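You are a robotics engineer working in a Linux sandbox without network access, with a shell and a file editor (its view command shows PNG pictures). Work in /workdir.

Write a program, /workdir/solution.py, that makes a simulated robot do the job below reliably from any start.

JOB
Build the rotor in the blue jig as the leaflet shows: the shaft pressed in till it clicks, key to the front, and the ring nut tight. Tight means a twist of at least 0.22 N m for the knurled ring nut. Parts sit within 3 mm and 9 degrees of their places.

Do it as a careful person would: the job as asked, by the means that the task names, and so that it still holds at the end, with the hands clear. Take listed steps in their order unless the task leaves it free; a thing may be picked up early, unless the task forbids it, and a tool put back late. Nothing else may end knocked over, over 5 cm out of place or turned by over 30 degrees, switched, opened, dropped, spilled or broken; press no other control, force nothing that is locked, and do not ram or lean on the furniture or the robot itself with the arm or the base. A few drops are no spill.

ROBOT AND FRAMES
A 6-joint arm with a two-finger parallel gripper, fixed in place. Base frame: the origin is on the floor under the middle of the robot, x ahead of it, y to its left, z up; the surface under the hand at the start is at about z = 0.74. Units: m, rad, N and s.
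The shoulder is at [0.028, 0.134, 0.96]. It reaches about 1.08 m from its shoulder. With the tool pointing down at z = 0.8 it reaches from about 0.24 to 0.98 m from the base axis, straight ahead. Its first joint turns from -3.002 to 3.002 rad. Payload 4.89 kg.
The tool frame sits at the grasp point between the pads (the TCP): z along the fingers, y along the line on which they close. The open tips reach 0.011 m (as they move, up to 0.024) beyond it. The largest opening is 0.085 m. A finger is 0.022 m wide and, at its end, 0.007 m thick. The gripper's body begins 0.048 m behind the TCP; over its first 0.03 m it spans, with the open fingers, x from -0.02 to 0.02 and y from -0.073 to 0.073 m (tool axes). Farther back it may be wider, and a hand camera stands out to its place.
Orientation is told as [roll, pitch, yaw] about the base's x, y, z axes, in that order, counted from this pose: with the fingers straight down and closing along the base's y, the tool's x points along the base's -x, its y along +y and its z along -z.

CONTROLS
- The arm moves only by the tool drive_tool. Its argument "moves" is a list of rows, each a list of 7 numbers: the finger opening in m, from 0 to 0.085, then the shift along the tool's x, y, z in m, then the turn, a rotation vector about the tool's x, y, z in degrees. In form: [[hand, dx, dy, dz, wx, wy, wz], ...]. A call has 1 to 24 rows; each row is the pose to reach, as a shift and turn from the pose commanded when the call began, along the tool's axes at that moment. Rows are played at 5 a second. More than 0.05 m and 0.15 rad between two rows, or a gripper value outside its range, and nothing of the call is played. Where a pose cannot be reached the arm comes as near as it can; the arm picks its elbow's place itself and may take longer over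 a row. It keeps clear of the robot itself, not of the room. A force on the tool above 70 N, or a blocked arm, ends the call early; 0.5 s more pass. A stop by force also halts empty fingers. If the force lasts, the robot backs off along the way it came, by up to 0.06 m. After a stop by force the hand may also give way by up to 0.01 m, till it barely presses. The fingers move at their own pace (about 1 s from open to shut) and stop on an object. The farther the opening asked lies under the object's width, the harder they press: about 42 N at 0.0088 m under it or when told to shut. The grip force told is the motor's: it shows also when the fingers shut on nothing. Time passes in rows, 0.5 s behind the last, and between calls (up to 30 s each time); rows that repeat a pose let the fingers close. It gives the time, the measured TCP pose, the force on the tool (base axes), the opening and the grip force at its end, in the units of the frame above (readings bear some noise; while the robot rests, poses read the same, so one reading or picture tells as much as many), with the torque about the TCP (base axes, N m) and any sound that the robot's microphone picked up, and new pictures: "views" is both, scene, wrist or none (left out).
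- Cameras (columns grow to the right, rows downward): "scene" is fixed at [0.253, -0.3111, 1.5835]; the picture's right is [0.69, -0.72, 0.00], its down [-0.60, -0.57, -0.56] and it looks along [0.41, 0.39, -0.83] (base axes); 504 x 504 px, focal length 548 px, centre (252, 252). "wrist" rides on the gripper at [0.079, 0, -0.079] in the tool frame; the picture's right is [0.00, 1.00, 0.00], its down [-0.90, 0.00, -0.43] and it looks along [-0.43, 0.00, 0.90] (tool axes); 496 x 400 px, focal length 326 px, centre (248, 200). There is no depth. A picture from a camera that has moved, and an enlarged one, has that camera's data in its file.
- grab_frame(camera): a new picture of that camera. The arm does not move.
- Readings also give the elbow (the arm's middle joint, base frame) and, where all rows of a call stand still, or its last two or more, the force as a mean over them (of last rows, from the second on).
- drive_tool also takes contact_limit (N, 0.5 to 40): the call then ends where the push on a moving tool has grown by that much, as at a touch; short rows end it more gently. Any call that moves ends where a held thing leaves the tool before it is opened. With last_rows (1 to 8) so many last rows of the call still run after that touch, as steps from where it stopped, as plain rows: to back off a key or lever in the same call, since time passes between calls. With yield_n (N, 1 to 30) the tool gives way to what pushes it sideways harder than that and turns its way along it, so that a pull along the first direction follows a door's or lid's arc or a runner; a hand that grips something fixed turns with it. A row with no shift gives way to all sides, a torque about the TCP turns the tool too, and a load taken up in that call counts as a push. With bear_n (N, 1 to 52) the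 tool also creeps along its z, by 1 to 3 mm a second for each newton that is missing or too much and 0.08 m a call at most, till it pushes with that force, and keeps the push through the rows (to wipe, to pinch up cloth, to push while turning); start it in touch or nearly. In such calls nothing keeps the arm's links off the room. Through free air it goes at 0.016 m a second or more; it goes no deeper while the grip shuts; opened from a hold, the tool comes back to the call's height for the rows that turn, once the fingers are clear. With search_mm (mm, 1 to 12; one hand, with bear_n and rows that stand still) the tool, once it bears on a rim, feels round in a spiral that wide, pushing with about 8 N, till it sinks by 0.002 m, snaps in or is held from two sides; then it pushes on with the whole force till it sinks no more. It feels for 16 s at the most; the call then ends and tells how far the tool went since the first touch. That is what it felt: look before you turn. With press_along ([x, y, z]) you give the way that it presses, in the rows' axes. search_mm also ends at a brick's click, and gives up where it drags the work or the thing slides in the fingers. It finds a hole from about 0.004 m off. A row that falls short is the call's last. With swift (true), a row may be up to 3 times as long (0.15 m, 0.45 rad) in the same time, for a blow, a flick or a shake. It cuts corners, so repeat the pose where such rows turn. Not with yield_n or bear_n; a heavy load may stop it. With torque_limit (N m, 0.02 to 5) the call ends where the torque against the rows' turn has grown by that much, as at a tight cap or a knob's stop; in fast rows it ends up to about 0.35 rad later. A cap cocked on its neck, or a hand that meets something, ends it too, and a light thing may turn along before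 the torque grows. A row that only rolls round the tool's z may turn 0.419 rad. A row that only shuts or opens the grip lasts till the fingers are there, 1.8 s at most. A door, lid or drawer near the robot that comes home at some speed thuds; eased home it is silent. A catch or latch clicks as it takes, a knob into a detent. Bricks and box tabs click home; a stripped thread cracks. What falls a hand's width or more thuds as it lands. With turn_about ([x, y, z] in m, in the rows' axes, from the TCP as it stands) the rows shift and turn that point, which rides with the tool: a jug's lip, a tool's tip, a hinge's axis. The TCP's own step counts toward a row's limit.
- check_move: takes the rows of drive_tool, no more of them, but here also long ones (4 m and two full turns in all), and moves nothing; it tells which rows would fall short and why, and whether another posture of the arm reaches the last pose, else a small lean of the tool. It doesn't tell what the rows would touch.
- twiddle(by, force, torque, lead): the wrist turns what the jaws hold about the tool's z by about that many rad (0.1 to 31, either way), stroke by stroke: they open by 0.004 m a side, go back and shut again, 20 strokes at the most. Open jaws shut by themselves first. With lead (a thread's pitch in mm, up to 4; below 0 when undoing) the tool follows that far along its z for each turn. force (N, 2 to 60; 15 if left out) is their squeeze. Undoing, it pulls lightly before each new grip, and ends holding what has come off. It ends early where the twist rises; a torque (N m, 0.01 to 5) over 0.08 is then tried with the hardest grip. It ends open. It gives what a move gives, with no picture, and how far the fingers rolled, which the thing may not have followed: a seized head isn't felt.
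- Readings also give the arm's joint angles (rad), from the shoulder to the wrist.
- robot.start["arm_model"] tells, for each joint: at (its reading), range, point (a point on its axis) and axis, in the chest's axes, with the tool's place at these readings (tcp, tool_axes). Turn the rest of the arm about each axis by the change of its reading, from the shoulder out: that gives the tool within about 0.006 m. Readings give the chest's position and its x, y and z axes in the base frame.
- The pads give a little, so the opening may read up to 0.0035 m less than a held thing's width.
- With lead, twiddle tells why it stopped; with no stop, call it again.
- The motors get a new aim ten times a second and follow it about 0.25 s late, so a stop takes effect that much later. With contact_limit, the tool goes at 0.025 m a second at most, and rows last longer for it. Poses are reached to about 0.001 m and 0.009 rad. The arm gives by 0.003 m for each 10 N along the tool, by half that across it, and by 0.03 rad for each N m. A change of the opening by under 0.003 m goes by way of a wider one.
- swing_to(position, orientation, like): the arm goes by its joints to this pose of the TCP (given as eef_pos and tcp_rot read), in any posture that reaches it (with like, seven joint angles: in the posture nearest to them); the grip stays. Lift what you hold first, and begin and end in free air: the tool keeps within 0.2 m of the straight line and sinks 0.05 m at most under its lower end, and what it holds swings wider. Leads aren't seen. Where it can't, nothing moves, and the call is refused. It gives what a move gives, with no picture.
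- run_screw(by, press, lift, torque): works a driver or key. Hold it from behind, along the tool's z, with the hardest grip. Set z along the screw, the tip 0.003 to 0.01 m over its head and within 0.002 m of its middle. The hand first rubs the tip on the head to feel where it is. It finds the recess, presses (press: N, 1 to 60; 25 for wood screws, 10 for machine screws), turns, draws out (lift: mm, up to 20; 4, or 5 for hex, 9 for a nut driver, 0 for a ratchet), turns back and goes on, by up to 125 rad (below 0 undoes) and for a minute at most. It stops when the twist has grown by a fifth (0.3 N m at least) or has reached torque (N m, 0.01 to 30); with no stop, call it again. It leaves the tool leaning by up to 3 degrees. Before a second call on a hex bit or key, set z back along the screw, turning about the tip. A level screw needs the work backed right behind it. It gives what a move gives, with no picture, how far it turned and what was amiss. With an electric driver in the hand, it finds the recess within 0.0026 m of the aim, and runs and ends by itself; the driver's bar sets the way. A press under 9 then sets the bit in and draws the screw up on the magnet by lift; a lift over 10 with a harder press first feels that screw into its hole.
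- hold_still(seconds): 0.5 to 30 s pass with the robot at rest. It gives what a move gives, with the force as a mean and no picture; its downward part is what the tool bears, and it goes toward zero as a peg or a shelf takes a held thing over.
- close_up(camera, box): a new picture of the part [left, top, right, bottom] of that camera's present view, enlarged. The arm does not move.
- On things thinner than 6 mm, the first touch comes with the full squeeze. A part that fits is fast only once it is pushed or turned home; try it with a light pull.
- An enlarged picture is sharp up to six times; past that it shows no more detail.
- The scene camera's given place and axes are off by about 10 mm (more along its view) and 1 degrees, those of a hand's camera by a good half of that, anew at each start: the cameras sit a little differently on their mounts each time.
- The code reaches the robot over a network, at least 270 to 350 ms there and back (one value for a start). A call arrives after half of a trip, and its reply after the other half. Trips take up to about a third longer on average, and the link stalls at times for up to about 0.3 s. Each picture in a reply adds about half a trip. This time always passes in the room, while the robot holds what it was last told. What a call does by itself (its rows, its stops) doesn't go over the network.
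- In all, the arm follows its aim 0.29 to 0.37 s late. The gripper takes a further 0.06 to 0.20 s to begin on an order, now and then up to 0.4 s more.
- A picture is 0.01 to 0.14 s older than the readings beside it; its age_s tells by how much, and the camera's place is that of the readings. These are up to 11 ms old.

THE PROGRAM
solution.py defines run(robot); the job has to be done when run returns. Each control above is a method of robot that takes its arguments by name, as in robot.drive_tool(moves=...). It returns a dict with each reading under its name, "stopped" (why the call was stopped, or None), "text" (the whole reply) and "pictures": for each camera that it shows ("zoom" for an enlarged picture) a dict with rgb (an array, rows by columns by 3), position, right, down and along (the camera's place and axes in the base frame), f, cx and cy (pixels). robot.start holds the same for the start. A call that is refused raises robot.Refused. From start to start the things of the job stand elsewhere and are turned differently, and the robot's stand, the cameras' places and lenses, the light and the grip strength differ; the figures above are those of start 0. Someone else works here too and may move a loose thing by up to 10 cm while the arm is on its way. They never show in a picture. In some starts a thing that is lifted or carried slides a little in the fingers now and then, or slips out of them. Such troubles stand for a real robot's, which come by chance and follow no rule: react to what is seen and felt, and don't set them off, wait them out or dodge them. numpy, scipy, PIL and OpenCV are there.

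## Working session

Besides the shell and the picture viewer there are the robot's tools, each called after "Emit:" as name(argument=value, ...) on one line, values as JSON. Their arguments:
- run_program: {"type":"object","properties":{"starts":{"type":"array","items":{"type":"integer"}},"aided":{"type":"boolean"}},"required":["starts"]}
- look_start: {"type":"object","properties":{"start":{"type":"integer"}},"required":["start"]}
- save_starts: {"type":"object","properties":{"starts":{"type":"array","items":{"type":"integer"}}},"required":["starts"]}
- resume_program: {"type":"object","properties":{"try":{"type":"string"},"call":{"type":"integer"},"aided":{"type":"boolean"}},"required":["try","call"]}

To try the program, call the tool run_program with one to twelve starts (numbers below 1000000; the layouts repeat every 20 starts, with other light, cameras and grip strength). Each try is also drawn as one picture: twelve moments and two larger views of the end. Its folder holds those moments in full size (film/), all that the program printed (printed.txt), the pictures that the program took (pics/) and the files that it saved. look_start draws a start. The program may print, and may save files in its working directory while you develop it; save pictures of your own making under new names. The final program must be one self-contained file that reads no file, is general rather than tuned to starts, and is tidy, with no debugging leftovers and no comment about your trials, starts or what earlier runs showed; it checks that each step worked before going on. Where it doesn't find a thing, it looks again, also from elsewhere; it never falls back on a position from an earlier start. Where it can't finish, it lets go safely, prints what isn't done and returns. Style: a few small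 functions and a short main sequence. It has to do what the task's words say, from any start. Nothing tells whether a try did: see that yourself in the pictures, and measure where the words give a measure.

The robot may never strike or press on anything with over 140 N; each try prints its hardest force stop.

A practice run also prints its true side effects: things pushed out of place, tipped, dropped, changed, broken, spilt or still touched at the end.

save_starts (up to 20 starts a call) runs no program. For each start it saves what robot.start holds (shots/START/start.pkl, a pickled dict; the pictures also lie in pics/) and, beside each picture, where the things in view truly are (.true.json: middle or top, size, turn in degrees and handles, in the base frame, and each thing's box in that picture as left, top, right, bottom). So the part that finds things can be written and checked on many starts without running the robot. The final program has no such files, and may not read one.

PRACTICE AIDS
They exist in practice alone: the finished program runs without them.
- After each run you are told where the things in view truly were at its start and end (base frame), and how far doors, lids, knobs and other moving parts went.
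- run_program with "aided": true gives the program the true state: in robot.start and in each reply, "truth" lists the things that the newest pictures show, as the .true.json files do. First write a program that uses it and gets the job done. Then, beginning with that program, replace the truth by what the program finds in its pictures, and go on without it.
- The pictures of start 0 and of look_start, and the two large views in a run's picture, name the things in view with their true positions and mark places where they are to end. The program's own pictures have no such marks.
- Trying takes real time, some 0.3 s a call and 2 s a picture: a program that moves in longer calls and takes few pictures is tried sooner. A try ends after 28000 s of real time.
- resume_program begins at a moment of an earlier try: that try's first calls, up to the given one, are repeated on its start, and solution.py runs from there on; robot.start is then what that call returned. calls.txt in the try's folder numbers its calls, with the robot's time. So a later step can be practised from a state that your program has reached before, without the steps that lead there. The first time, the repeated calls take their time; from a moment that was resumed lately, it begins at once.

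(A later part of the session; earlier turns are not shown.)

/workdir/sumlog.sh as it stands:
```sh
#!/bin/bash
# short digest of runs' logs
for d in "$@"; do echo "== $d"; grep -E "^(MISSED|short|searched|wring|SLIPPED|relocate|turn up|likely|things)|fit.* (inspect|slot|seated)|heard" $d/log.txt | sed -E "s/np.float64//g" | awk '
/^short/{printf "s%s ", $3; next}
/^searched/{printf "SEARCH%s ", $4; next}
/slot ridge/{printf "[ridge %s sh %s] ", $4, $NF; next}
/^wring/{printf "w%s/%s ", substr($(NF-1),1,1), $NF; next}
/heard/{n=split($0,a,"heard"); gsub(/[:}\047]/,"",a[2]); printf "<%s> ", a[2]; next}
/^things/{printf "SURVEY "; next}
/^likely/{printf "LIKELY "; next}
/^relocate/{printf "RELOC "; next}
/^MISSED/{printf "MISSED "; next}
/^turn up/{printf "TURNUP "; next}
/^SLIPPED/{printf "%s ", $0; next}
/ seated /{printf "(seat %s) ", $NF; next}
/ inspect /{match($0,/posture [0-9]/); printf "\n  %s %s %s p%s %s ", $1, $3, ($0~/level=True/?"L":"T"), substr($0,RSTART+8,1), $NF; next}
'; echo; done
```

Emit:
run_program(starts=[0,1,2,3,4,5,6,7,8,9,10,11], aided=true)

```text
start 0: the program ran to its end; ended at 577 s after 249 calls; force stops 0; side effects: none; picture: runs/025_start0/film.png
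truly, at the start (base frame, m): end ring middle [0.645, 0.215, 0.744], turned -46.0 degrees; lamination pack middle [0.555, 0.045, 0.749], turned -112.0 degrees; lamination pack middle [0.601, 0.34, 0.749], turned 101.0 degrees; end ring middle [0.594, -0.064, 0.744], turned 15.0 degrees; magnet block middle [0.74, -0.108, 0.761], turned -90.0 degrees; magnet block middle [0.74, -0.153, 0.761], turned -90.0 degrees; magnet block middle [0.74, -0.198, 0.761], turned -90.0 degrees; magnet block middle [0.74, -0.243, 0.761], turned -90.0 degrees; ball bearing middle [0.659, -0.254, 0.744], turned 132.0 degrees; rotor shaft middle [0.76, 0.21, 0.803], turned -50.0 degrees; knurled ring nut middle [0.512, -0.181, 0.746], turned 84.0 degrees
truly, at the end (base frame, m): lamination pack middle [0.68, 0.04, 0.801], turned -90.0 degrees; lamination pack middle [0.68, 0.04, 0.819], turned -90.0 degrees; end ring middle [0.68, 0.04, 0.788], turned -90.0 degrees; magnet block middle [0.74, -0.108, 0.761], turned -90.0 degrees; magnet block middle [0.745, -0.155, 0.764], turned -91.0 degrees; magnet block middle [0.745, -0.197, 0.764], turned -84.0 degrees; magnet block middle [0.665, -0.234, 0.742], turned 80.0 degrees; ball bearing middle [0.655, -0.255, 0.744], turned 133.0 degrees; rotor shaft middle [0.68, 0.04, 0.814], turned -90.0 degrees; knurled ring nut middle [0.512, -0.181, 0.746], turned 84.0 degrees
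Stopped: a magnet does not sit in its slot. Not done: magnet 1, magnet 2, magnet 3, magnet 4, upper end ring, ring nut, ball bearing.

start 1: the program ran to its end; ended at 878 s after 332 calls; force stops 0; side effects: none; picture: runs/025_start1/film.png
truly, at the start (base frame, m): end ring middle [0.549, -0.047, 0.744], turned -9.0 degrees; lamination pack middle [0.655, 0.229, 0.749], turned -118.0 degrees; lamination pack middle [0.799, -0.042, 0.749], turned 71.0 degrees; end ring middle [0.645, -0.228, 0.744], turned -120.0 degrees; magnet block middle [0.74, -0.208, 0.761], turned -90.0 degrees; magnet block middle [0.74, -0.253, 0.761], turned -90.0 degrees; magnet block middle [0.74, -0.298, 0.761], turned -90.0 degrees; magnet block middle [0.74, -0.343, 0.761], turned -90.0 degrees; ball bearing middle [0.589, -0.407, 0.744], turned 72.0 degrees; rotor shaft middle [0.76, 0.11, 0.803], turned -50.0 degrees; knurled ring nut middle [0.522, -0.271, 0.746], turned 108.0 degrees
truly, at the end (base frame, m): end ring middle [0.68, -0.06, 0.788], turned -91.0 degrees; lamination pack middle [0.68, -0.06, 0.819], turned -90.0 degrees; lamination pack middle [0.68, -0.06, 0.801], turned -89.0 degrees; end ring middle [0.588, -0.174, 0.744], turned -125.0 degrees; magnet block middle [0.695, -0.045, 0.81], turned -134.0 degrees; magnet block middle [0.665, -0.045, 0.81], turned -45.0 degrees; magnet block middle [0.695, -0.075, 0.81], turned 135.0 degrees; magnet block middle [0.665, -0.075, 0.81], turned -133.0 degrees; ball bearing middle [0.589, -0.407, 0.744], turned 72.0 degrees; rotor shaft middle [0.68, -0.06, 0.814], turned -90.0 degrees; knurled ring nut middle [0.522, -0.271, 0.746], turned 108.0 degrees; leaflet middle [0.975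, -0.129, 0.873], turned -94.0 degrees
Stopped: MAGNETS ALL IN. Not done: upper end ring, ring nut, ball bearing.

start 2: the program ran to its end; ended at 541 s after 239 calls; force stops 0; side effects: none; picture: runs/025_start2/film.png
truly, at the start (base frame, m): end ring middle [0.547, 0.029, 0.744], turned -58.0 degrees; lamination pack middle [0.55, 0.17, 0.749], turned 149.0 degrees; lamination pack middle [0.454, -0.126, 0.749], turned -142.0 degrees; end ring middle [0.513, -0.227, 0.744], turned -87.0 degrees; magnet block middle [0.64, -0.258, 0.761], turned -90.0 degrees; magnet block middle [0.64, -0.303, 0.761], turned -90.0 degrees; magnet block middle [0.64, -0.348, 0.761], turned -90.0 degrees; magnet block middle [0.64, -0.393, 0.761], turned -90.0 degrees; ball bearing middle [0.741, -0.428, 0.744], turned -106.0 degrees; rotor shaft middle [0.66, 0.06, 0.803], turned -50.0 degrees; knurled ring nut middle [0.537, -0.297, 0.746], turned 120.0 degrees
truly, at the end (base frame, m): end ring middle [0.547, 0.029, 0.744], turned -58.0 degrees; lamination pack middle [0.58, -0.11, 0.819], turned -90.0 degrees; lamination pack middle [0.58, -0.11, 0.801], turned -90.0 degrees; end ring middle [0.58, -0.11, 0.788], turned -88.0 degrees; magnet block middle [0.64, -0.258, 0.761], turned -90.0 degrees; magnet block middle [0.64, -0.303, 0.761], turned -90.0 degrees; magnet block middle [0.641, -0.336, 0.758], turned 46.0 degrees; magnet block middle [0.73, -0.389, 0.749], turned -84.0 degrees; ball bearing middle [0.741, -0.428, 0.744], turned -106.0 degrees; rotor shaft middle [0.58, -0.11, 0.814], turned -91.0 degrees; knurled ring nut middle [0.537, -0.297, 0.746], turned 120.0 degrees
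Stopped: a magnet does not sit in its slot. Not done: magnet 1, magnet 2, magnet 3, magnet 4, upper end ring, ring nut, ball bearing.

start 3: the program ran to its end; ended at 876 s after 338 calls; force stops 0; side effects: none; picture: runs/025_start3/film.png
truly, at the start (base frame, m): end ring middle [0.563, 0.144, 0.744], turned 166.0 degrees; lamination pack middle [0.419, -0.014, 0.749], turned 24.0 degrees; lamination pack middle [0.438, 0.242, 0.749], turned 130.0 degrees; end ring middle [0.5, -0.108, 0.744], turned 18.0 degrees; magnet block middle [0.64, -0.158, 0.761], turned -90.0 degrees; magnet block middle [0.64, -0.203, 0.761], turned -90.0 degrees; magnet block middle [0.64, -0.248, 0.761], turned -90.0 degrees; magnet block middle [0.64, -0.293, 0.761], turned -90.0 degrees; ball bearing middle [0.413, -0.292, 0.744], turned -22.0 degrees; rotor shaft middle [0.66, 0.16, 0.803], turned -50.0 degrees; knurled ring nut middle [0.447, -0.208, 0.746], turned 92.0 degrees
truly, at the end (base frame, m): end ring middle [0.563, 0.144, 0.744], turned 166.0 degrees; lamination pack middle [0.58, -0.01, 0.801], turned -90.0 degrees; lamination pack middle [0.58, -0.01, 0.819], turned -89.0 degrees; end ring middle [0.58, -0.01, 0.788], turned -91.0 degrees; magnet block middle [0.595, -0.025, 0.81], turned -44.0 degrees; magnet block middle [0.595, 0.005, 0.81], turned -134.0 degrees; magnet block middle [0.565, -0.025, 0.81], turned -135.0 degrees; magnet block middle [0.565, 0.005, 0.81], turned -45.0 degrees; ball bearing middle [0.413, -0.292, 0.744], turned -22.0 degrees; rotor shaft middle [0.58, -0.01, 0.814], turned -90.0 degrees; knurled ring nut middle [0.447, -0.208, 0.746], turned 92.0 degrees; leaflet middle [0.81, -0.118, 0.873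], turned -78.0 degrees
Stopped: MAGNETS ALL IN. Not done: upper end ring, ring nut, ball bearing.

start 4: the program ran to its end; ended at 526 s after 240 calls; force stops 0; side effects: none; picture: runs/025_start4/film.png
truly, at the start (base frame, m): end ring middle [0.613, 0.094, 0.744], turned 87.0 degrees; lamination pack middle [0.786, -0.018, 0.749], turned 116.0 degrees; lamination pack middle [0.66, 0.243, 0.749], turned 176.0 degrees; end ring middle [0.579, -0.175, 0.744], turned -95.0 degrees; magnet block middle [0.74, -0.207, 0.761], turned -90.0 degrees; magnet block middle [0.74, -0.252, 0.761], turned -90.0 degrees; magnet block middle [0.74, -0.297, 0.761], turned -90.0 degrees; magnet block middle [0.74, -0.342, 0.761], turned -90.0 degrees; ball bearing middle [0.8, -0.389, 0.744], turned -156.0 degrees; rotor shaft middle [0.76, 0.11, 0.803], turned -50.0 degrees; knurled ring nut middle [0.641, -0.348, 0.746], turned 46.0 degrees
truly, at the end (base frame, m): end ring middle [0.613, 0.094, 0.744], turned 87.0 degrees; lamination pack middle [0.68, -0.06, 0.801], turned -91.0 degrees; lamination pack middle [0.68, -0.06, 0.819], turned -90.0 degrees; end ring middle [0.68, -0.06, 0.788], turned -91.0 degrees; magnet block middle [0.74, -0.207, 0.761], turned -90.0 degrees; magnet block middle [0.74, -0.252, 0.761], turned -90.0 degrees; magnet block middle [0.845, -0.302, 0.742], turned 121.0 degrees; magnet block middle [0.735, -0.342, 0.764], turned -90.0 degrees; ball bearing middle [0.8, -0.389, 0.744], turned -156.0 degrees; rotor shaft middle [0.68, -0.06, 0.814], turned -90.0 degrees; knurled ring nut middle [0.641, -0.348, 0.746], turned 46.0 degrees
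Stopped: a magnet does not sit in its slot. Not done: magnet 1, magnet 2, magnet 3, magnet 4, upper end ring, ring nut, ball bearing.

start 5: the program ran to its end; ended at 550 s after 253 calls; force stops 0; side effects: none; picture: runs/025_start5/film.png
truly, at the start (base frame, m): end ring middle [0.49, -0.066, 0.744], turned -75.0 degrees; lamination pack middle [0.741, -0.067, 0.749], turned -88.0 degrees; lamination pack middle [0.601, 0.187, 0.749], turned 12.0 degrees; end ring middle [0.539, -0.266, 0.744], turned 152.0 degrees; magnet block middle [0.69, -0.257, 0.761], turned -90.0 degrees; magnet block middle [0.69, -0.302, 0.761], turned -90.0 degrees; magnet block middle [0.69, -0.347, 0.761], turned -90.0 degrees; magnet block middle [0.69, -0.392, 0.761], turned -90.0 degrees; ball bearing middle [0.762, -0.377, 0.744], turned -118.0 degrees; rotor shaft middle [0.71, 0.06, 0.803], turned -50.0 degrees; knurled ring nut middle [0.634, -0.248, 0.746], turned 87.0 degrees
truly, at the end (base frame, m): end ring middle [0.63, -0.11, 0.788], turned -90.0 degrees; lamination pack middle [0.63, -0.11, 0.801], turned -90.0 degrees; lamination pack middle [0.63, -0.11, 0.819], turned -90.0 degrees; end ring middle [0.539, -0.266, 0.744], turned 152.0 degrees; magnet block middle [0.69, -0.257, 0.761], turned -90.0 degrees; magnet block middle [0.69, -0.302, 0.761], turned -90.0 degrees; magnet block middle [0.69, -0.347, 0.761], turned -90.0 degrees; magnet block middle [0.694, -0.386, 0.758], turned 65.0 degrees; ball bearing middle [0.762, -0.377, 0.744], turned -118.0 degrees; rotor shaft middle [0.63, -0.11, 0.814], turned -90.0 degrees; knurled ring nut middle [0.634, -0.248, 0.746], turned 87.0 degrees
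Stopped: a magnet does not sit in its slot. Not done: magnet 1, magnet 2, magnet 3, magnet 4, upper end ring, ring nut, ball bearing.

start 6: the program ran to its end; ended at 2512 s after 837 calls; force stops 0; side effects: none; picture: runs/025_start6/film.png
truly, at the start (base frame, m): end ring middle [0.585, 0.071, 0.744], turned -154.0 degrees; lamination pack middle [0.461, 0.159, 0.749], turned -4.0 degrees; lamination pack middle [0.631, 0.29, 0.749], turned 25.0 degrees; end ring middle [0.499, -0.028, 0.744], turned 87.0 degrees; magnet block middle [0.69, -0.208, 0.761], turned -90.0 degrees; magnet block middle [0.69, -0.253, 0.761], turned -90.0 degrees; magnet block middle [0.69, -0.298, 0.761], turned -90.0 degrees; magnet block middle [0.69, -0.343, 0.761], turned -90.0 degrees; ball bearing middle [0.572, -0.351, 0.744], turned -20.0 degrees; rotor shaft middle [0.71, 0.11, 0.803], turned -50.0 degrees; knurled ring nut middle [0.505, -0.16, 0.746], turned 24.0 degrees
truly, at the end (base frame, m): end ring middle [0.585, 0.071, 0.744], turned -154.0 degrees; lamination pack middle [0.63, -0.06, 0.801], turned -90.0 degrees; lamination pack middle [0.63, -0.06, 0.819], turned -90.0 degrees; end ring middle [0.63, -0.06, 0.788], turned -91.0 degrees; magnet block middle [0.666, -0.166, 0.757], turned -104.0 degrees; magnet block middle [0.645, -0.045, 0.81], turned -134.0 degrees; magnet block middle [0.615, -0.045, 0.81], turned 135.0 degrees; magnet block middle [0.645, -0.075, 0.81], turned -45.0 degrees; ball bearing middle [0.572, -0.351, 0.744], turned -20.0 degrees; rotor shaft middle [0.63, -0.06, 0.814], turned -90.0 degrees; knurled ring nut middle [0.505, -0.16, 0.746], turned 24.0 degrees; leaflet middle [0.856, -0.144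, 0.873], turned -92.0 degrees
Stopped: no magnet was found. Not done: magnet 4, upper end ring, ring nut, ball bearing.

start 7: the program ran to its end; ended at 636 s after 188 calls; force stops 0; side effects: none; picture: runs/025_start7/film.png
truly, at the start (base frame, m): end ring middle [0.65, 0.192, 0.744], turned -59.0 degrees; lamination pack middle [0.71, 0.354, 0.749], turned -134.0 degrees; lamination pack middle [0.801, -0.013, 0.749], turned 78.0 degrees; end ring middle [0.587, -0.113, 0.744], turned 156.0 degrees; magnet block middle [0.74, -0.157, 0.761], turned -90.0 degrees; magnet block middle [0.74, -0.202, 0.761], turned -90.0 degrees; magnet block middle [0.74, -0.247, 0.761], turned -90.0 degrees; magnet block middle [0.74, -0.292, 0.761], turned -90.0 degrees; ball bearing middle [0.512, -0.159, 0.744], turned 134.0 degrees; rotor shaft middle [0.76, 0.16, 0.803], turned -50.0 degrees; knurled ring nut middle [0.619, -0.276, 0.746], turned 52.0 degrees
truly, at the end (base frame, m): end ring middle [0.65, 0.192, 0.744], turned -59.0 degrees; lamination pack middle [0.71, 0.354, 0.749], turned -134.0 degrees; lamination pack middle [0.801, -0.013, 0.749], turned 78.0 degrees; end ring middle [0.587, -0.113, 0.744], turned 156.0 degrees; magnet block middle [0.74, -0.157, 0.761], turned -90.0 degrees; magnet block middle [0.74, -0.202, 0.761], turned -90.0 degrees; magnet block middle [0.74, -0.247, 0.761], turned -90.0 degrees; magnet block middle [0.74, -0.292, 0.761], turned -90.0 degrees; ball bearing middle [0.512, -0.159, 0.744], turned 134.0 degrees; rotor shaft middle [0.684, 0.096, 0.752], turned 47.0 degrees; knurled ring nut middle [0.619, -0.276, 0.746], turned 52.0 degrees; leaflet middle [0.993, 0.045, 0.873], turned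 -86.0 degrees
Stopped: no shaft was found. Not done: shaft, lower end ring, lower pack, upper pack, magnet 1, magnet 2, magnet 3, magnet 4, upper end ring, ring nut, ball bearing.

start 8: the program ran to its end; ended at 516 s after 227 calls; force stops 0; side effects: none; picture: runs/025_start8/film.png
truly, at the start (base frame, m): end ring middle [0.521, 0.301, 0.744], turned -98.0 degrees; lamination pack middle [0.411, 0.025, 0.749], turned -5.0 degrees; lamination pack middle [0.687, 0.419, 0.749], turned 140.0 degrees; end ring middle [0.543, -0.051, 0.744], turned -19.0 degrees; magnet block middle [0.64, -0.058, 0.761], turned -90.0 degrees; magnet block middle [0.64, -0.103, 0.761], turned -90.0 degrees; magnet block middle [0.64, -0.148, 0.761], turned -90.0 degrees; magnet block middle [0.64, -0.193, 0.761], turned -90.0 degrees; ball bearing middle [0.744, -0.17, 0.744], turned 4.0 degrees; rotor shaft middle [0.66, 0.26, 0.803], turned -50.0 degrees; knurled ring nut middle [0.411, -0.046, 0.746], turned 61.0 degrees
truly, at the end (base frame, m): end ring middle [0.521, 0.301, 0.744], turned -98.0 degrees; lamination pack middle [0.58, 0.09, 0.801], turned -91.0 degrees; lamination pack middle [0.58, 0.09, 0.819], turned -90.0 degrees; end ring middle [0.58, 0.09, 0.788], turned -89.0 degrees; magnet block middle [0.64, -0.058, 0.761], turned -90.0 degrees; magnet block middle [0.64, -0.103, 0.761], turned -90.0 degrees; magnet block middle [0.64, -0.148, 0.761], turned -90.0 degrees; magnet block middle [0.635, -0.192, 0.763], turned -90.0 degrees; ball bearing middle [0.744, -0.17, 0.744], turned 4.0 degrees; rotor shaft middle [0.58, 0.09, 0.814], turned -90.0 degrees; knurled ring nut middle [0.411, -0.046, 0.746], turned 61.0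 degrees
Stopped: a magnet does not sit in its slot. Not done: magnet 1, magnet 2, magnet 3, magnet 4, upper end ring, ring nut, ball bearing.

start 9: the program ran to its end; ended at 560 s after 252 calls; force stops 0; side effects: none; picture: runs/025_start9/film.png
truly, at the start (base frame, m): end ring middle [0.611, 0.18, 0.744], turned -46.0 degrees; lamination pack middle [0.441, -0.082, 0.749], turned -160.0 degrees; lamination pack middle [0.851, 0.327, 0.749], turned 175.0 degrees; end ring middle [0.48, 0.034, 0.744], turned 175.0 degrees; magnet block middle [0.69, -0.158, 0.761], turned -90.0 degrees; magnet block middle [0.69, -0.203, 0.761], turned -90.0 degrees; magnet block middle [0.69, -0.248, 0.761], turned -90.0 degrees; magnet block middle [0.69, -0.293, 0.761], turned -90.0 degrees; ball bearing middle [0.573, -0.115, 0.744], turned 41.0 degrees; rotor shaft middle [0.71, 0.16, 0.803], turned -50.0 degrees; knurled ring nut middle [0.614, -0.248, 0.746], turned 129.0 degrees
truly, at the end (base frame, m): end ring middle [0.611, 0.18, 0.744], turned -46.0 degrees; lamination pack middle [0.63, -0.01, 0.801], turned -90.0 degrees; lamination pack middle [0.63, -0.01, 0.819], turned -90.0 degrees; end ring middle [0.63, -0.01, 0.788], turned -90.0 degrees; magnet block middle [0.69, -0.158, 0.761], turned -90.0 degrees; magnet block middle [0.69, -0.203, 0.761], turned -90.0 degrees; magnet block middle [0.698, -0.222, 0.758], turned 59.0 degrees; magnet block middle [0.61, -0.293, 0.749], turned -89.0 degrees; ball bearing middle [0.573, -0.115, 0.744], turned 41.0 degrees; rotor shaft middle [0.63, -0.01, 0.814], turned -90.0 degrees; knurled ring nut middle [0.614, -0.248, 0.746], turned 129.0 degrees
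Stopped: a magnet does not sit in its slot. Not done: magnet 1, magnet 2, magnet 3, magnet 4, upper end ring, ring nut, ball bearing.

start 10: the program ran to its end; ended at 1099 s after 397 calls; force stops 0; side effects: none; picture: runs/025_start10/film.png
truly, at the start (base frame, m): end ring middle [0.682, 0.244, 0.744], turned 146.0 degrees; lamination pack middle [0.589, 0.214, 0.749], turned -166.0 degrees; lamination pack middle [0.687, 0.469, 0.749], turned -150.0 degrees; end ring middle [0.642, -0.013, 0.744], turned 53.0 degrees; magnet block middle [0.79, -0.058, 0.761], turned -90.0 degrees; magnet block middle [0.79, -0.103, 0.761], turned -90.0 degrees; magnet block middle [0.79, -0.148, 0.761], turned -90.0 degrees; magnet block middle [0.79, -0.193, 0.761], turned -90.0 degrees; ball bearing middle [0.857, -0.317, 0.744], turned -75.0 degrees; rotor shaft middle [0.81, 0.26, 0.803], turned -50.0 degrees; knurled ring nut middle [0.582, -0.138, 0.746], turned 59.0 degrees
truly, at the end (base frame, m): end ring middle [0.682, 0.244, 0.744], turned 146.0 degrees; lamination pack middle [0.73, 0.09, 0.801], turned -90.0 degrees; lamination pack middle [0.73, 0.09, 0.819], turned -89.0 degrees; end ring middle [0.73, 0.09, 0.788], turned -92.0 degrees; magnet block middle [0.745, 0.075, 0.81], turned -45.0 degrees; magnet block middle [0.745, 0.105, 0.81], turned -135.0 degrees; magnet block middle [0.715, 0.075, 0.81], turned -134.0 degrees; magnet block middle [0.716, 0.105, 0.81], turned 135.0 degrees; ball bearing middle [0.857, -0.317, 0.744], turned -75.0 degrees; rotor shaft middle [0.73, 0.09, 0.814], turned -90.0 degrees; knurled ring nut middle [0.582, -0.138, 0.746], turned 59.0 degrees; leaflet middle [0.981, 0.028,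 0.873], turned -85.0 degrees
Stopped: MAGNETS ALL IN. Not done: upper end ring, ring nut, ball bearing.

start 11: the program ran to its end; ended at 1039 s after 406 calls; force stops 0; side effects: none; picture: runs/025_start11/film.png
truly, at the start (base frame, m): end ring middle [0.651, 0.16, 0.744], turned -92.0 degrees; lamination pack middle [0.518, 0.049, 0.749], turned -68.0 degrees; lamination pack middle [0.524, 0.306, 0.749], turned -54.0 degrees; end ring middle [0.569, -0.154, 0.744], turned -134.0 degrees; magnet block middle [0.74, -0.157, 0.761], turned -90.0 degrees; magnet block middle [0.74, -0.202, 0.761], turned -90.0 degrees; magnet block middle [0.74, -0.247, 0.761], turned -90.0 degrees; magnet block middle [0.74, -0.292, 0.761], turned -90.0 degrees; ball bearing middle [0.754, -0.458, 0.744], turned 15.0 degrees; rotor shaft middle [0.76, 0.16, 0.803], turned -50.0 degrees; knurled ring nut middle [0.667, -0.191, 0.746], turned 45.0 degrees
truly, at the end (base frame, m): end ring middle [0.651, 0.16, 0.744], turned -92.0 degrees; lamination pack middle [0.68, -0.01, 0.801], turned -91.0 degrees; lamination pack middle [0.68, -0.01, 0.819], turned -90.0 degrees; end ring middle [0.68, -0.01, 0.788], turned -91.0 degrees; magnet block middle [0.695, -0.025, 0.81], turned -45.0 degrees; magnet block middle [0.695, 0.005, 0.81], turned -135.0 degrees; magnet block middle [0.665, -0.024, 0.81], turned -137.0 degrees; magnet block middle [0.666, 0.005, 0.81], turned -45.0 degrees; ball bearing middle [0.754, -0.458, 0.744], turned 15.0 degrees; rotor shaft middle [0.68, -0.01, 0.814], turned -90.0 degrees; knurled ring nut middle [0.667, -0.191, 0.746], turned 45.0 degrees; leaflet middle [0.996, 0.097, 0.873], turned -87.0 degrees
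Stopped: MAGNETS ALL IN. Not done: upper end ring, ring nut, ball bearing.
```

```bash
cd /workdir; ./sumlog.sh runs/025_start{0,2,4,5,8,9} | cut -c1-900; awk '/INJECTED/{f=1} f{print}' runs/025_start8/log.txt | head -40 | cut -c1-250
```

```text
== runs/025_start0
SURVEY SURVEY SURVEY < snap> s-0.1 (seat 0) 
  fit013 end L p0 0 s-1.7 (seat 0) 
  fit017 lamination L p0 0 s-2.1 (seat 0) 
  fit021 lamination L p0 0 s0.4 (seat 0) SLIPPED magnet [ridge 0.8 sh 1.00] SURVEY SLIPPED magnet [ridge 0.8 sh 1.00] SURVEY SLIPPED magnet [ridge 0.8 sh 1.00] SURVEY [ridge 0.8 sh 1.00] SURVEY [ridge 0.8 sh 1.00] SURVEY [ridge 0.8 sh 1.00] SURVEY < thud> SLIPPED magnet [ridge 0.8 sh 1.00] SURVEY [ridge 0.9 sh 1.00] SURVEY [ridge 0.9 sh 1.00] SURVEY [ridge 0.8 sh 1.00] SURVEY 
== runs/025_start2
SURVEY SURVEY SURVEY < snap> s0.4 (seat 0) 
  fit013 end L p0 0 s-1.9 (seat 0) 
  fit017 lamination L p0 0 s-2.9 (seat 0) 
  fit021 lamination L p0 0 
  fit022 lamination T p0 0 
  fit023 lamination L p0 0 s0.5 (seat 0) SLIPPED magnet [ridge 0.9 sh 1.00] SURVEY SLIPPED magnet [ridge 0.8 sh 1.00] SURVEY SLIPPED magnet [ridge 0.9 sh 1.00] SURVEY SLIPPED magnet [ridge 0.9 sh 1.00] SURVEY [ridge 0.9 sh 1.00] SURVEY [ridge 0.9 sh 1.00] SURVEY [ridge 0.9 sh 1.00] SURVEY [ridge 0.9 sh 1.00] SURVEY [ridge 0.9 sh 1.00] SURVEY [ridge 0.9 sh 1.00] SURVEY 
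== runs/025_start4
SURVEY SURVEY SURVEY < snap> s-0.2 (seat 0) 
  fit013 end L p0 0 s-1.4 (seat 0) 
  fit017 lamination L p0 0 s-1.5 (seat 0) 
  fit021 lamination L p0 0 s0.3 (seat 0) < thud> SLIPPED magnet [ridge 0.8 sh 1.00] SURVEY [ridge 0.8 sh 1.00] SURVEY [ridge 0.8 sh 1.00] SURVEY [ridge 0.8 sh 1.00] SURVEY SLIPPED magnet [ridge 0.9 sh 1.00] SURVEY [ridge 0.8 sh 1.00] SURVEY [ridge 0.8 sh 1.00] SURVEY [ridge 0.9 sh 1.00] SURVEY [ridge 0.9 sh 1.00] SURVEY [ridge 0.8 sh 1.00] SURVEY 
== runs/025_start5
SURVEY SURVEY SURVEY < snap> s0.0 (seat 0) 
  fit013 end L p0 0 s-1.8 (seat 0) 
  fit017 lamination L p0 0 s-2.7 (seat 0) 
  fit021 lamination L p0 0 s0.4 (seat 0) SLIPPED magnet [ridge 0.8 sh 1.00] SURVEY [ridge 0.8 sh 1.00] SURVEY [ridge 0.8 sh 1.00] SURVEY [ridge 0.9 sh 1.00] SURVEY [ridge 0.8 sh 1.00] SURVEY [ridge 0.8 sh 1.00] SURVEY [ridge 0.8 sh 1.00] SURVEY [ridge 0.8 sh 1.00] SURVEY [ridge 0.7 sh 1.00] SURVEY [ridge 0.8 sh 1.00] SURVEY 
== runs/025_start8
SURVEY SURVEY SURVEY < snap> s0.0 (seat 0) 
  fit013 end L p0 0 s-1.0 (seat 0) 
  fit017 lamination L p0 0 s-2.0 (seat 0) 
  fit021 lamination L p0 0 s0.7 (seat 0) SLIPPED magnet [ridge 0.8 sh 1.00] SURVEY SLIPPED magnet [ridge 0.9 sh 1.00] SURVEY [ridge 0.8 sh 1.00] SURVEY [ridge 0.8 sh 1.00] SURVEY [ridge 0.8 sh 1.00] SURVEY [ridge 0.8 sh 1.00] SURVEY [ridge 0.8 sh 1.00] SURVEY [ridge 0.8 sh 1.00] SURVEY [ridge 0.8 sh 1.00] SURVEY [ridge 0.8 sh 1.00] SURVEY 
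== runs/025_start9
SURVEY SURVEY SURVEY < snap> s0.0 (seat 0) 
  fit013 end L p0 0 s-1.0 (seat 0) 
  fit017 lamination L p0 0 s-2.3 (seat 0) SURVEY 
  fit021 lamination L p0 0 s0.4 (seat 0) SLIPPED magnet [ridge 0.8 sh 1.00] SURVEY < thud> SLIPPED magnet [ridge 0.8 sh 1.00] SURVEY [ridge 0.8 sh 1.00] SURVEY [ridge 0.8 sh 1.00] SURVEY [ridge 0.8 sh 1.00] SURVEY [ridge 0.9 sh 1.00] SURVEY [ridge 0.7 sh 1.00] SURVEY [ridge 0.8 sh 1.00] SURVEY [ridge 0.8 sh 1.00] SURVEY [ridge 0.8 sh 1.00] SURVEY 
   t=220.6 [638.2, -192.5, 931.3, 0.1, -0.1, 90.1] F[0.4, 0.5, 0.0] M[0.03, 0.02, -0.01] w=30.0 g=0.0 the held thing left the tool (INJECTED at row 0 of 14) 
   t=222.0 [638.2, -192.5, 931.0, 0.2, -0.2, 90.1] F[-0.8, -0.1, 0.1] M[-0.03, 0.02, 0.01] w=30.0 g=0.0  
SLIPPED magnet
   t=226.4 [594.4, 105.5, 913.6, -0.4, 0.0, -0.1] F[0.1, -0.5, 1.1] M[-0.02, -0.03, 0.04] w=30.0 g=0.0  
fit027 slot ridge 0.8 rim [0.0, 0.1, 0.0, -0.0, -0.0, -0.0]: [594.2, 105.7, 827.7, -0.0, -0.0, 45.4] share 1.00
   t=228.8 [594.8, 104.7, 1077.3, -0.4, -0.1, -0.1] F[1.1, 0.4, 0.1] M[0.0, -0.02, -0.03] w=30.0 g=0.1  
   t=232.7 [631.4, 340.7, 1074.9, 0.4, 24.9, 0.2] F[0.0, 0.3, 0.0] M[-0.05, -0.01, 0.0] w=84.8 g=0.1  
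   t=236.4 [634.0, 61.7, 1077.3, -0.2, 25.0, -0.1] F[0.2, 0.1, -0.4] M[0.02, 0.02, 0.0] w=84.8 g=0.1  
   t=240.2 [632.4, -219.6, 1075.0, -0.2, 25.0, -0.1] F[-1.2, 0.2, 0.2] M[0.02, -0.03, -0.01] w=84.8 g=0.1  
things 4 [('jig', [581, 92]), ('end ring', [523, 303]), ('stand', [662, 263]), ('tray', [640, -123]), ('ball bearing', [745, -167]), ('ring nut', [412, -44])]
   t=244.3 [638.7, -122.9, 915.8, 0.3, 0.1, 0.1] F[-0.2, 0.1, 0.6] M[-0.02, -0.02, 0.01] w=84.8 g=0.0  
tray stripes 4 min 56 med 171
fit028 find magnet: [639.2, -191.7, 779.0, 0.0, 0.0, 89.7] share 1.00 TRUE [640.0, -192.0, 761.0] top 779 yaw -90.0 tilt 0
grip [639.2, -191.7, 789.2, 0.0, 0.0, 90.2] clearance 0.001
   t=250.5 [638.8, -192.6, 814.2, 0.3, -0.1, 90.2] F[-0.6, 0.7, 0.2] M[0.01, -0.04, -0.01] w=29.9 g=0.0  
fit029 near magnet: [639.0, -192.2, 779.0, 0.0, -0.0, 90.3] share 1.00 TRUE [640.0, -192.0, 761.0] top 779 yaw -90.0 tilt 0
   t=253.3 [638.8, -192.2, 790.3, 0.3, -0.1, 90.2] F[-0.4, -0.5, -0.5] M[0.01, -0.01, 0.0] w=29.9 g=0.1  
   t=255.3 [638.7, -192.2, 790.3, 0.3, -0.1, 90.2] F[-0.1, -0.3, -0.2] M[0.0, 0.02, 0.0] w=18.0 g=35.0  
   t=257.3 [637.8, -190.8, 931.0, 0.2, -0.1, 90.2] F[0.2, 0.1, 0.0] M[-0.02, -0.01, -0.03] w=29.8 g=0.0 the held thing left the tool (INJECTED at row 1 of 14) 
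   t=258.7 [637.8, -190.8, 931.1, 0.2, -0.1, 90.2] F[-0.5, -0.5, -0.1] M[0.02, 0.0, -0.04] w=29.8 g=0.1  
SLIPPED magnet
   t=263.2 [594.1, 105.0, 913.9, -0.2, -0.1, 0.4] F[-0.6, 0.7, 0.3] M[0.0, -0.04, 0.01] w=29.8 g=0.1  
fit030 slot ridge 0.9 rim [0.3, 0.2, 0.0, -0.0, -0.0, -0.0]: [594.3, 106.0, 827.7, -0.0, -0.0, 45.4] share 1.00
   t=265.6 [592.8, 103.9, 1075.4, -0.2, -0.2, 0.4] F[-0.5, -0.3, 0.8] M[0.02, -0.01, 0.0] w=29.8 g=0.0  
   t=269.5 [634.1, 340.4, 1076.9, 0.1, 24.9, -0.4] F[-0.4, 0.8, -0.2] M[-0.01, 0.0, 0.01] w=85.1 g=0.1  
   t=273.2 [634.3, 60.9, 1074.9, 0.1, 25.0, 0.1] F[-0.2, -0.3, -0.3] M[0.0, 0.01, 0.03] w=85.1 g=0.0  
   t=277.0 [632.2, -219.2, 1077.1, 0.1, 25.0, 0.1] F[-0.5, -0.1, -0.3] M[0.0, 0.02, 0.04] w=85.1 g=0.0  
things 5 [('jig', [581, 92]), ('end ring', [522, 303]), ('stand', [662, 263]), ('tray', [641, -123]), ('ball bearing', [745, -168]), ('ring nut', [413, -44])]
   t=281.2 [639.9, -123.3, 915.4, -0.2, 0.2, 0.3] F[-0.1, 0.4, -0.2] M[-0.01, 0.01, -0.01] w=85.1 g=0.0  
tray stripes 4 min 67 med 211
fit031 find magnet: [638.5, -188.7, 779.0, 0.0, -0.0, 101.4] share 0.74 TRUE [635.0, -192.0, 763.0] top 780 yaw -90.0 tilt 61
grip [638.5, -188.7, 789.2, 0.0, 0.0, 90.2] clearance 0.001
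   t=287.4 [639.1, -189.7, 814.6, 0.2, 0.0, 90.2] F[0.7, -1.2, -0.4] M[-0.05, 0.03, 0.0] w=30.4 g=0.0  
fit032 near magnet: [638.6, -191.0, 779.0, -0.0, 0.0, 86.7] share 0.25 TRUE [635.0, -192.0, 763.0] top 780 yaw -90.0 tilt 61
   t=292.7 [593.6, 105.7, 915.2, -0.1, -0.2, 0.0] F[-0.2, 0.3, 0.4] M[-0.03, 0.01, 0.01] w=30.4 g=0.0  
fit033 slot ridge 0.8 rim [0.4, -0.0, 0.0, -0.0, -0.0, -0.0]: [594.6, 105.9, 827.7, -0.0, -0.0, 45.4] share 1.00
   t=295.1 [592.1, 105.5, 1074.9, -0.1, -0.3, 0.1] F[-0.3, -0.5, 0.0] M[0.0, 0.01, -0.07] w=30.4 g=0.1  
   t=298.9 [633.5, 341.2, 1076.4, 0.1, 25.1, -0.3] F[-0.5, 0.4, 0.0] M[-0.02, 0.01, -0.02] w=85.2 g=0.1  
   t=302.7 [633.5, 60.5, 1076.0, 0.2, 25.1, 0.2] F[-0.1, -0.4, 0.1] M[0.01, 0.01, 0.0] w=85.2 g=0.1  
   t=306.5 [633.4, -220.2, 1076.5, 0.0, 24.9, 0.0] F[0.1, -0.3, 0.0] M[-0.02, 0.0, 0.0] w=85.2 g=0.1  
```

```bash
cd /workdir && sed -n '25,75p' runs/025_start7/log.txt | cut -c1-260; grep "^fit\|^likely" runs/025_start7/log.txt | tail -n +25 | cut -c1-220 | awk '{print}' | grep -v "level=True" | head -40
```

```text
   t=47.2 [613.4, -47.2, 932.6, 0.1, 0.0, -80.0] F[-0.3, 0.1, 0.1] M[0.0, 0.01, 0.02] w=85.0 g=0.0  
things 3 [('jig', [682, -8]), ('end ring', [653, 194]), ('ring nut', [621, -274]), ('tray', [742, -223]), ('lamination pack', [713, 358]), ('stand', [766, 162]), ('lamination pack', [806, -11]), ('end ring', [589, -111]), ('ball bearing', [516, -156]), ('other
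   t=53.1 [764.1, 162.3, 913.5, -0.2, 0.2, -0.2] F[-0.1, 0.0, -0.1] M[0.0, -0.03, -0.03] w=85.0 g=0.0  
fit009 find shaft: [760.8, 160.7, 857.6, -0.0, -0.0, -139.6] share 0.78 TRUE [760.0, 160.0, 803.0] top 858 yaw -50.0 tilt 0
grip [760.8, 160.7, 859.8, 0.0, 0.0, 40.4] clearance 0.015
   t=57.0 [760.6, 160.7, 893.4, 0.2, -0.2, 40.6] F[-0.2, -0.6, 0.1] M[0.01, 0.05, 0.01] w=22.3 g=0.0  
fit010 near shaft: [760.7, 161.0, 857.6, -0.0, -0.0, -139.9] share 0.83 TRUE [760.0, 160.0, 803.0] top 858 yaw -50.0 tilt 0
   t=59.9 [760.6, 161.8, 859.5, 0.2, -0.2, 40.0] F[0.4, -1.3, 0.1] M[0.02, 0.01, -0.02] w=22.3 g=0.1  
   t=61.8 [760.6, 161.7, 859.8, 0.1, -0.2, 40.0] F[-0.2, -1.0, 0.7] M[-0.04, -0.04, 0.01] w=9.9 g=26.8  
   t=65.5 [680.4, -10.2, 897.9, 0.3, 0.0, 0.2] F[-0.1, -0.3, -0.5] M[-0.05, 0.03, 0.01] w=0.1 g=21.8 stopped in row 11: the held thing left the tool; the commanded pose is now the measured on 
   t=67.3 [680.4, -10.2, 897.9, 0.3, 0.0, 0.2] F[-0.8, 0.2, 0.1] M[0.02, -0.04, -0.01] w=22.0 g=0.0  
SLIPPED shaft
   t=69.4 [680.4, -10.4, 915.1, 0.3, 0.0, 0.2] F[0.0, -0.9, -0.2] M[0.0, -0.02, 0.06] w=22.0 g=0.1  
fit011 seated shaft [-4.9, 0.0, -6.9, 0.0, 0.0, -0.4]: [685.4, -9.5, 862.1, 0.0, 0.0, 179.7] share 0.11 TRUE [684.0, 96.0, 752.0] top 773 yaw 47.0 tilt 97
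fit012 seated shaft [-1.5, 0.7, 14.3, 0.0, 0.0, 92.0]: [682.0, -10.2, 883.3, 0.0, -0.0, -87.9] share 0.17 TRUE [684.0, 96.0, 752.0] top 773 yaw 47.0 tilt 97
   t=72.6 [680.2, -7.7, 1075.3, 0.3, 0.0, 0.2] F[0.3, 0.6, 0.0] M[0.04, 0.05, 0.02] w=22.0 g=0.1  
   t=76.8 [731.4, -311.8, 1078.0, -0.4, 23.9, -0.3] F[0.3, 0.2, -0.1] M[-0.02, -0.05, 0.02] w=85.1 g=0.1  {'out of reach, approached as far as the arm can': 'row 10 (row 10: joint 3 at its end (1 is at the shoulder); short by 0.009 m and 0.017 rad)'}
   t=80.5 [730.3, -39.6, 1075.1, 0.1, 25.6, -0.1] F[-1.0, 0.7, -0.3] M[0.05, -0.04, 0.0] w=85.1 g=0.1  
   t=84.2 [732.8, 240.2, 1073.8, -0.1, 24.6, 0.0] F[-0.1, -0.3, -0.7] M[0.0, 0.01, -0.04] w=85.1 g=0.1  
things 4 [('end ring', [653, 194]), ('ring nut', [621, -274]), ('other', [683, 39]), ('tray', [742, -224]), ('stand', [764, 163]), ('end ring', [590, -111]), ('lamination pack', [713, 358]), ('lamination pack', [806, -11]), ('ball bearing', [515, -157])]
   t=88.0 [765.2, 164.8, 918.0, 0.0, 0.2, 0.0] F[0.6, 0.8, -0.2] M[-0.01, 0.02, 0.0] w=85.1 g=0.1  
fit013 find shaft: [747.8, 175.2, 857.6, 0.0, 0.0, 140.8] share 0.34 TRUE [684.0, 96.0, 752.0] top 773 yaw 47.0 tilt 97
   t=94.2 [762.6, 162.5, 913.6, 0.1, 0.1, 120.3] F[0.9, -0.4, 0.2] M[0.0, -0.01, 0.05] w=85.1 g=0.0  
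fit014 find shaft: [767.7, 148.9, 857.6, -0.0, -0.0, -76.7] share 0.18 TRUE [684.0, 96.0, 752.0] top 773 yaw 47.0 tilt 97
   t=100.0 [762.7, 162.9, 914.5, 0.5, 0.0, -3.5] F[-1.7, 0.1, -0.2] M[0.0, -0.01, 0.02] w=85.1 g=0.1  
   t=104.8 [763.8, 163.8, 915.1, 0.1, 0.3, -120.3] F[0.2, -1.7, 0.1] M[0.0, 0.02, 0.03] w=85.1 g=0.1  
fit015 find shaft: [773.3, 177.6, 857.6, -0.0, 0.0, 3.2] share 0.28 TRUE [684.0, 96.0, 752.0] top 773 yaw 47.0 tilt 97
   t=109.2 [750.5, 197.4, 1074.5, -0.1, 11.2, -66.8] F[0.0, 0.5, -0.1] M[0.04, 0.02, 0.01] w=85.1 g=0.1  
   t=112.6 [731.9, 240.3, 1076.0, 0.1, 25.0, 0.2] F[0.2, -0.1, -0.5] M[0.01, 0.01, 0.01] w=85.1 g=0.1  
   t=116.3 [732.4, -41.5, 1073.5, 0.1, 25.0, 0.1] F[0.1, -0.2, -0.2] M[0.01, 0.01, 0.04] w=85.1 g=0.0  
   t=120.0 [733.0, -298.9, 1078.2, -0.3, 24.8, 0.0] F[-0.3, 0.1, -0.7] M[-0.03, 0.02, -0.01] w=85.1 g=0.2  {'out of reach, approached as far as the arm can': 'row 9 (row 9: joint 3 at its end (1 is at the shoulder); short by 0.021 m and 0.0 rad)'}
   t=122.5 [674.2, -318.6, 1077.1, 0.1, 15.1, -0.0] F[0.5, -0.2, 0.5] M[-0.01, -0.02, 0.03] w=85.1 g=0.2  
things 5 [('ring nut', [621, -274]), ('end ring', [653, 193]), ('other', [682, 39]), ('stand', [764, 163]), ('end ring', [589, -111]), ('lamination pack', [713, 358]), ('lamination pack', [805, -11]), ('tray', [742, -224]), ('ball bearing', [514, -158])]
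   t=127.9 [764.8, 162.4, 913.1, -0.1, 0.2, -0.3] F[0.6, 0.2, 1.0] M[0.01, -0.01, 0.02] w=85.1 g=0.0  
fit016 find shaft: [749.6, 175.1, 857.6, 0.0, 0.0, 140.0] share 0.37 TRUE [684.0, 96.0, 752.0] top 773 yaw 47.0 tilt 97
   t=134.1 [762.2, 162.8, 914.1, -0.4, 0.1, 120.0] F[-0.3, 0.1, -0.5] M[-0.03, 0.03, 0.01] w=85.1 g=0.1  
fit017 find shaft: [768.2, 148.3, 857.6, -0.0, -0.0, -64.9] share 0.25 TRUE [684.0, 96.0, 752.0] top 773 yaw 47.0 tilt 97
   t=139.9 [763.0, 162.8, 915.4, -0.6, 0.2, -3.3] F[-1.0, -0.4, 0.0] M[-0.03, -0.02, 0.01] w=85.1 g=0.0  
   t=144.7 [764.1, 162.5, 916.3, -0.2, -0.3, -119.7] F[0.1, -0.9, -0.7] M[-0.03, 0.0, 0.0] w=85.1 g=0.0  
fit018 find shaft: [772.9, 177.4, 857.6, 0.0, -0.0, 17.1] share 0.35 TRUE [684.0, 96.0, 752.0] top 773 yaw 47.0 tilt 97
likely [[685.0, 97.0], [617.0, -286.0], [647.0, -11.0], [727.0, -269.0], [788.0, -5.0], [729.0, -177.0], [685.0, 125.0], [696.0, 345.0]]
   t=160.8 [685.2, 97.6, 914.2, 0.2, -0.2, -50.2] F[0.9, 0.2, 0.2] M[0.03, 0.01, -0.02] w=85.1 g=0.0  
   t=166.2 [684.5, 96.4, 914.8, 0.2, 0.1, 50.0] F[0.0, 0.2, 0.6] M[0.02, -0.01, 0.0] w=85.1 g=0.0  
fit019 inspect shaft level=True posture 0 of [0.66, 0.48]: [684.8, 96.7, 756.0, 0.0, 0.0, 106.4] share 0.66 TRUE [684.0, 96.0, 752.0] top 773 yaw 47.0 tilt 97
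fit020 inspect shaft level=False posture 0 of [0.66, 0.48, 0.74, 0.28]: [686.4, 97.1, 758.2, 21.5, 2.3, 103.9] share 0.74 TRUE [684.0, 96.0, 752.0] top 773 yaw 47.0 tilt 97
   t=177.3 [619.3, -284.3, 916.8, 0.3, -0.1, -49.8] F[0.1, 0.6, -0.3] M[-0.01, -0.01, 0.01] w=85.1 g=0.1  
   t=182.6 [615.8, -287.2, 912.1, 0.1, 0.3, 49.8] F[0.0, 0.1, -1.1] M[0.0, 0.04, -0.02] w=85.1 g=0.1  
fit021 inspect shaft level=True posture 1 of [0.17, 0.37]: [612.9, -276.6, 851.0, 0.0, 0.0, 98.8] share 0.37 TRUE [684.0, 96.0, 752.0] top 773 yaw 47.0 tilt 97
fit022 inspect shaft level=False posture 1 of [0.17, 0.37, 0.16, 0.0]: [612.9, -276.6, 851.0, 0.0, 0.0, 98.8] share 0.37 TRUE [684.0, 96.0, 752.0] top 773 yaw 47.0 tilt 97
   t=193.5 [645.7, -10.7, 916.4, -0.1, -0.1, -49.8] F[-0.3, 0.7, -0.6] M[0.01, -0.02, -0.05] w=85.1 g=0.1  
   t=198.8 [647.0, -11.3, 915.0, 0.0, -0.2, 49.7] F[-0.9, -0.2, -0.2] M[0.02, 0.01, -0.01] w=85.1 g=0.1  
fit024 inspect shaft level=False posture 1 of [0.39, 0.47, 0.44, 0.38]: [659.7, -9.0, 851.0, 0.0, -0.0, -151.7] share 0.47 TRUE [684.0, 96.0, 752.0] top 773 yaw 47.0 tilt 97
fit026 inspect shaft level=False posture 0 of [0.44, 0.4, 0.65, 0.34]: [729.5, -254.7, 739.3, -5.4, -18.3, 93.8] share 0.65 TRUE [684.0, 96.0, 752.0] top 773 yaw 47.0 tilt 97
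fit028 inspect shaft level=False posture 1 of [0.19, 0.41, 0.15, 0.38]: [783.2, -11.9, 851.0, -0.0, 0.0, 174.0] share 0.41 TRUE [684.0, 96.0, 752.0] top 773 yaw 47.0 tilt 97
fit030 inspect shaft level=False posture 0 of [0.51, 0.42, 0.38, 0.45]: [727.4, -181.7, 756.0, -0.0, 0.0, -90.4] share 0.51 TRUE [684.0, 96.0, 752.0] top 773 yaw 47.0 tilt 97
fit032 inspect shaft level=False posture 0 of [0.53, 0.46, 0.42, 0.43]: [680.0, 110.8, 756.0, -0.0, -0.0, 106.8] share 0.53 TRUE [684.0, 96.0, 752.0] top 773 yaw 47.0 tilt 97
fit034 inspect shaft level=False posture 1 of [0.23, 0.32, 0.22, 0.28]: [692.9, 352.3, 851.0, -0.0, 0.0, -171.3] share 0.32 TRUE [684.0, 96.0, 752.0] top 773 yaw 47.0 tilt 97
fit035 find shaft: [749.3, 174.7, 857.6, 0.0, 0.0, 138.6] share 0.31 TRUE [684.0, 96.0, 752.0] top 773 yaw 47.0 tilt 97
fit036 find shaft: [767.4, 150.5, 857.6, 0.0, -0.0, -71.0] share 0.21 TRUE [684.0, 96.0, 752.0] top 773 yaw 47.0 tilt 97
fit037 find shaft: [776.1, 175.5, 857.6, -0.0, -0.0, -1.6] share 0.36 TRUE [684.0, 96.0, 752.0] top 773 yaw 47.0 tilt 97
likely [[683.0, 96.0], [617.0, -286.0], [644.0, -17.0], [671.0, 125.0], [636.0, 188.0], [697.0, 75.0], [604.0, -107.0], [524.0, -152.0]]
fit039 inspect shaft level=False posture 0 of [0.7, 0.47, 0.74, 0.38]: [686.7, 97.5, 758.1, 22.9, 2.3, 103.8] share 0.74 TRUE [684.0, 96.0, 752.0] top 773 yaw 47.0 tilt 97
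fit041 inspect shaft level=False posture 1 of [0.2, 0.35, 0.12, 0.28]: [612.7, -277.1, 851.0, 0.0, -0.0, 172.9] share 0.35 TRUE [684.0, 96.0, 752.0] top 773 yaw 47.0 tilt 97
fit043 inspect shaft level=False posture 0 of [0.44, 0.43, 0.44, 0.4]: [647.1, -18.7, 756.0, 0.0, 0.0, -85.8] share 0.44 TRUE [684.0, 96.0, 752.0] top 773 yaw 47.0 tilt 97
fit045 inspect shaft level=False posture 0 of [0.44, 0.39, 0.44, 0.35]: [679.8, 111.5, 756.0, 0.0, -0.0, -67.7] share 0.44 TRUE [684.0, 96.0, 752.0] top 773 yaw 47.0 tilt 97
fit047 inspect shaft level=False posture 1 of [0.2, 0.34, 0.2, 0.29]: [629.0, 190.7, 851.0, -0.0, -0.0, 170.8] share 0.34 TRUE [684.0, 96.0, 752.0] top 773 yaw 47.0 tilt 97
fit049 inspect shaft level=False posture 0 of [0.46, 0.48, 0.49, 0.25]: [686.9, 94.6, 752.1, 0.1, -12.3, -73.6] share 0.49 TRUE [684.0, 96.0, 752.0] top 773 yaw 47.0 tilt 97
fit051 inspect shaft level=False posture 1 of [0.19, 0.24, 0.18, 0.22]: [589.9, -113.1, 851.0, -0.0, -0.0, -146.5] share 0.24 TRUE [684.0, 96.0, 752.0] top 773 yaw 47.0 tilt 97
fit053 inspect shaft level=False posture 1 of [0.19, 0.35, 0.13, 0.42]: [520.6, -155.9, 836.8, -4.7, 3.3, -35.2] share 0.42 TRUE [684.0, 96.0, 752.0] top 773 yaw 47.0 tilt 97
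fit054 find shaft: [749.9, 174.5, 857.6, 0.0, 0.0, 135.1] share 0.35 TRUE [684.0, 96.0, 752.0] top 773 yaw 47.0 tilt 97
fit055 find shaft: [767.8, 148.5, 857.6, 0.0, -0.0, -39.0] share 0.23 TRUE [684.0, 96.0, 752.0] top 773 yaw 47.0 tilt 97
fit056 find shaft: [769.9, 178.6, 857.6, -0.0, 0.0, 118.2] share 0.26 TRUE [684.0, 96.0, 752.0] top 773 yaw 47.0 tilt 97
likely [[685.0, 97.0], [683.0, 125.0], [647.0, -11.0], [696.0, 346.0], [729.0, -177.0], [729.0, -269.0], [634.0, -286.0], [692.0, 70.0]]
fit058 inspect shaft level=False posture 0 of [0.76, 0.48, 0.74, 0.31]: [684.7, 97.1, 756.0, 0.0, 0.0, 106.3] share 0.76 TRUE [684.0, 96.0, 752.0] top 773 yaw 47.0 tilt 97
fit060 inspect shaft level=False posture 0 of [0.44, 0.43, 0.33, 0.42]: [679.8, 112.0, 756.0, -0.0, -0.0, -67.7] share 0.44 TRUE [684.0, 96.0, 752.0] top 773 yaw 47.0 tilt 97
fit062 inspect shaft level=False posture 1 of [0.39, 0.46, 0.41, 0.29]: [661.8, -7.7, 851.0, 0.0, 0.0, -151.4] share 0.46 TRUE [684.0, 96.0, 752.0] top 773 yaw 47.0 tilt 97
fit064 inspect shaft level=False posture 1 of [0.22, 0.43, 0.22, 0.31]: [690.3, 354.9, 851.0, 0.0, 0.0, -169.4] share 0.43 TRUE [684.0, 96.0, 752.0] top 773 yaw 47.0 tilt 97
fit066 inspect shaft level=False posture 0 of [0.52, 0.42, 0.49, 0.45]: [727.4, -187.1, 756.0, 0.0, 0.0, -90.5] share 0.52 TRUE [684.0, 96.0, 752.0] top 773 yaw 47.0 tilt 97
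fit068 inspect shaft level=False posture 0 of [0.46, 0.43, 0.55, 0.42]: [727.3, -256.6, 745.5, -12.3, -28.3, 97.2] share 0.55 TRUE [684.0, 96.0, 752.0] top 773 yaw 47.0 tilt 97
fit070 inspect shaft level=False posture 1 of [0.16, 0.36, 0.11, 0.29]: [620.5, -275.7, 851.0, -0.0, -0.0, 113.9] share 0.36 TRUE [684.0, 96.0, 752.0] top 773 yaw 47.0 tilt 97
fit072 inspect shaft level=False posture 1 of [0.42, 0.35, 0.37, 0.43]: [692.5, 80.6, 847.3, -15.2, 12.7, 63.2] share 0.43 TRUE [684.0, 96.0, 752.0] top 773 yaw 47.0 tilt 97
```

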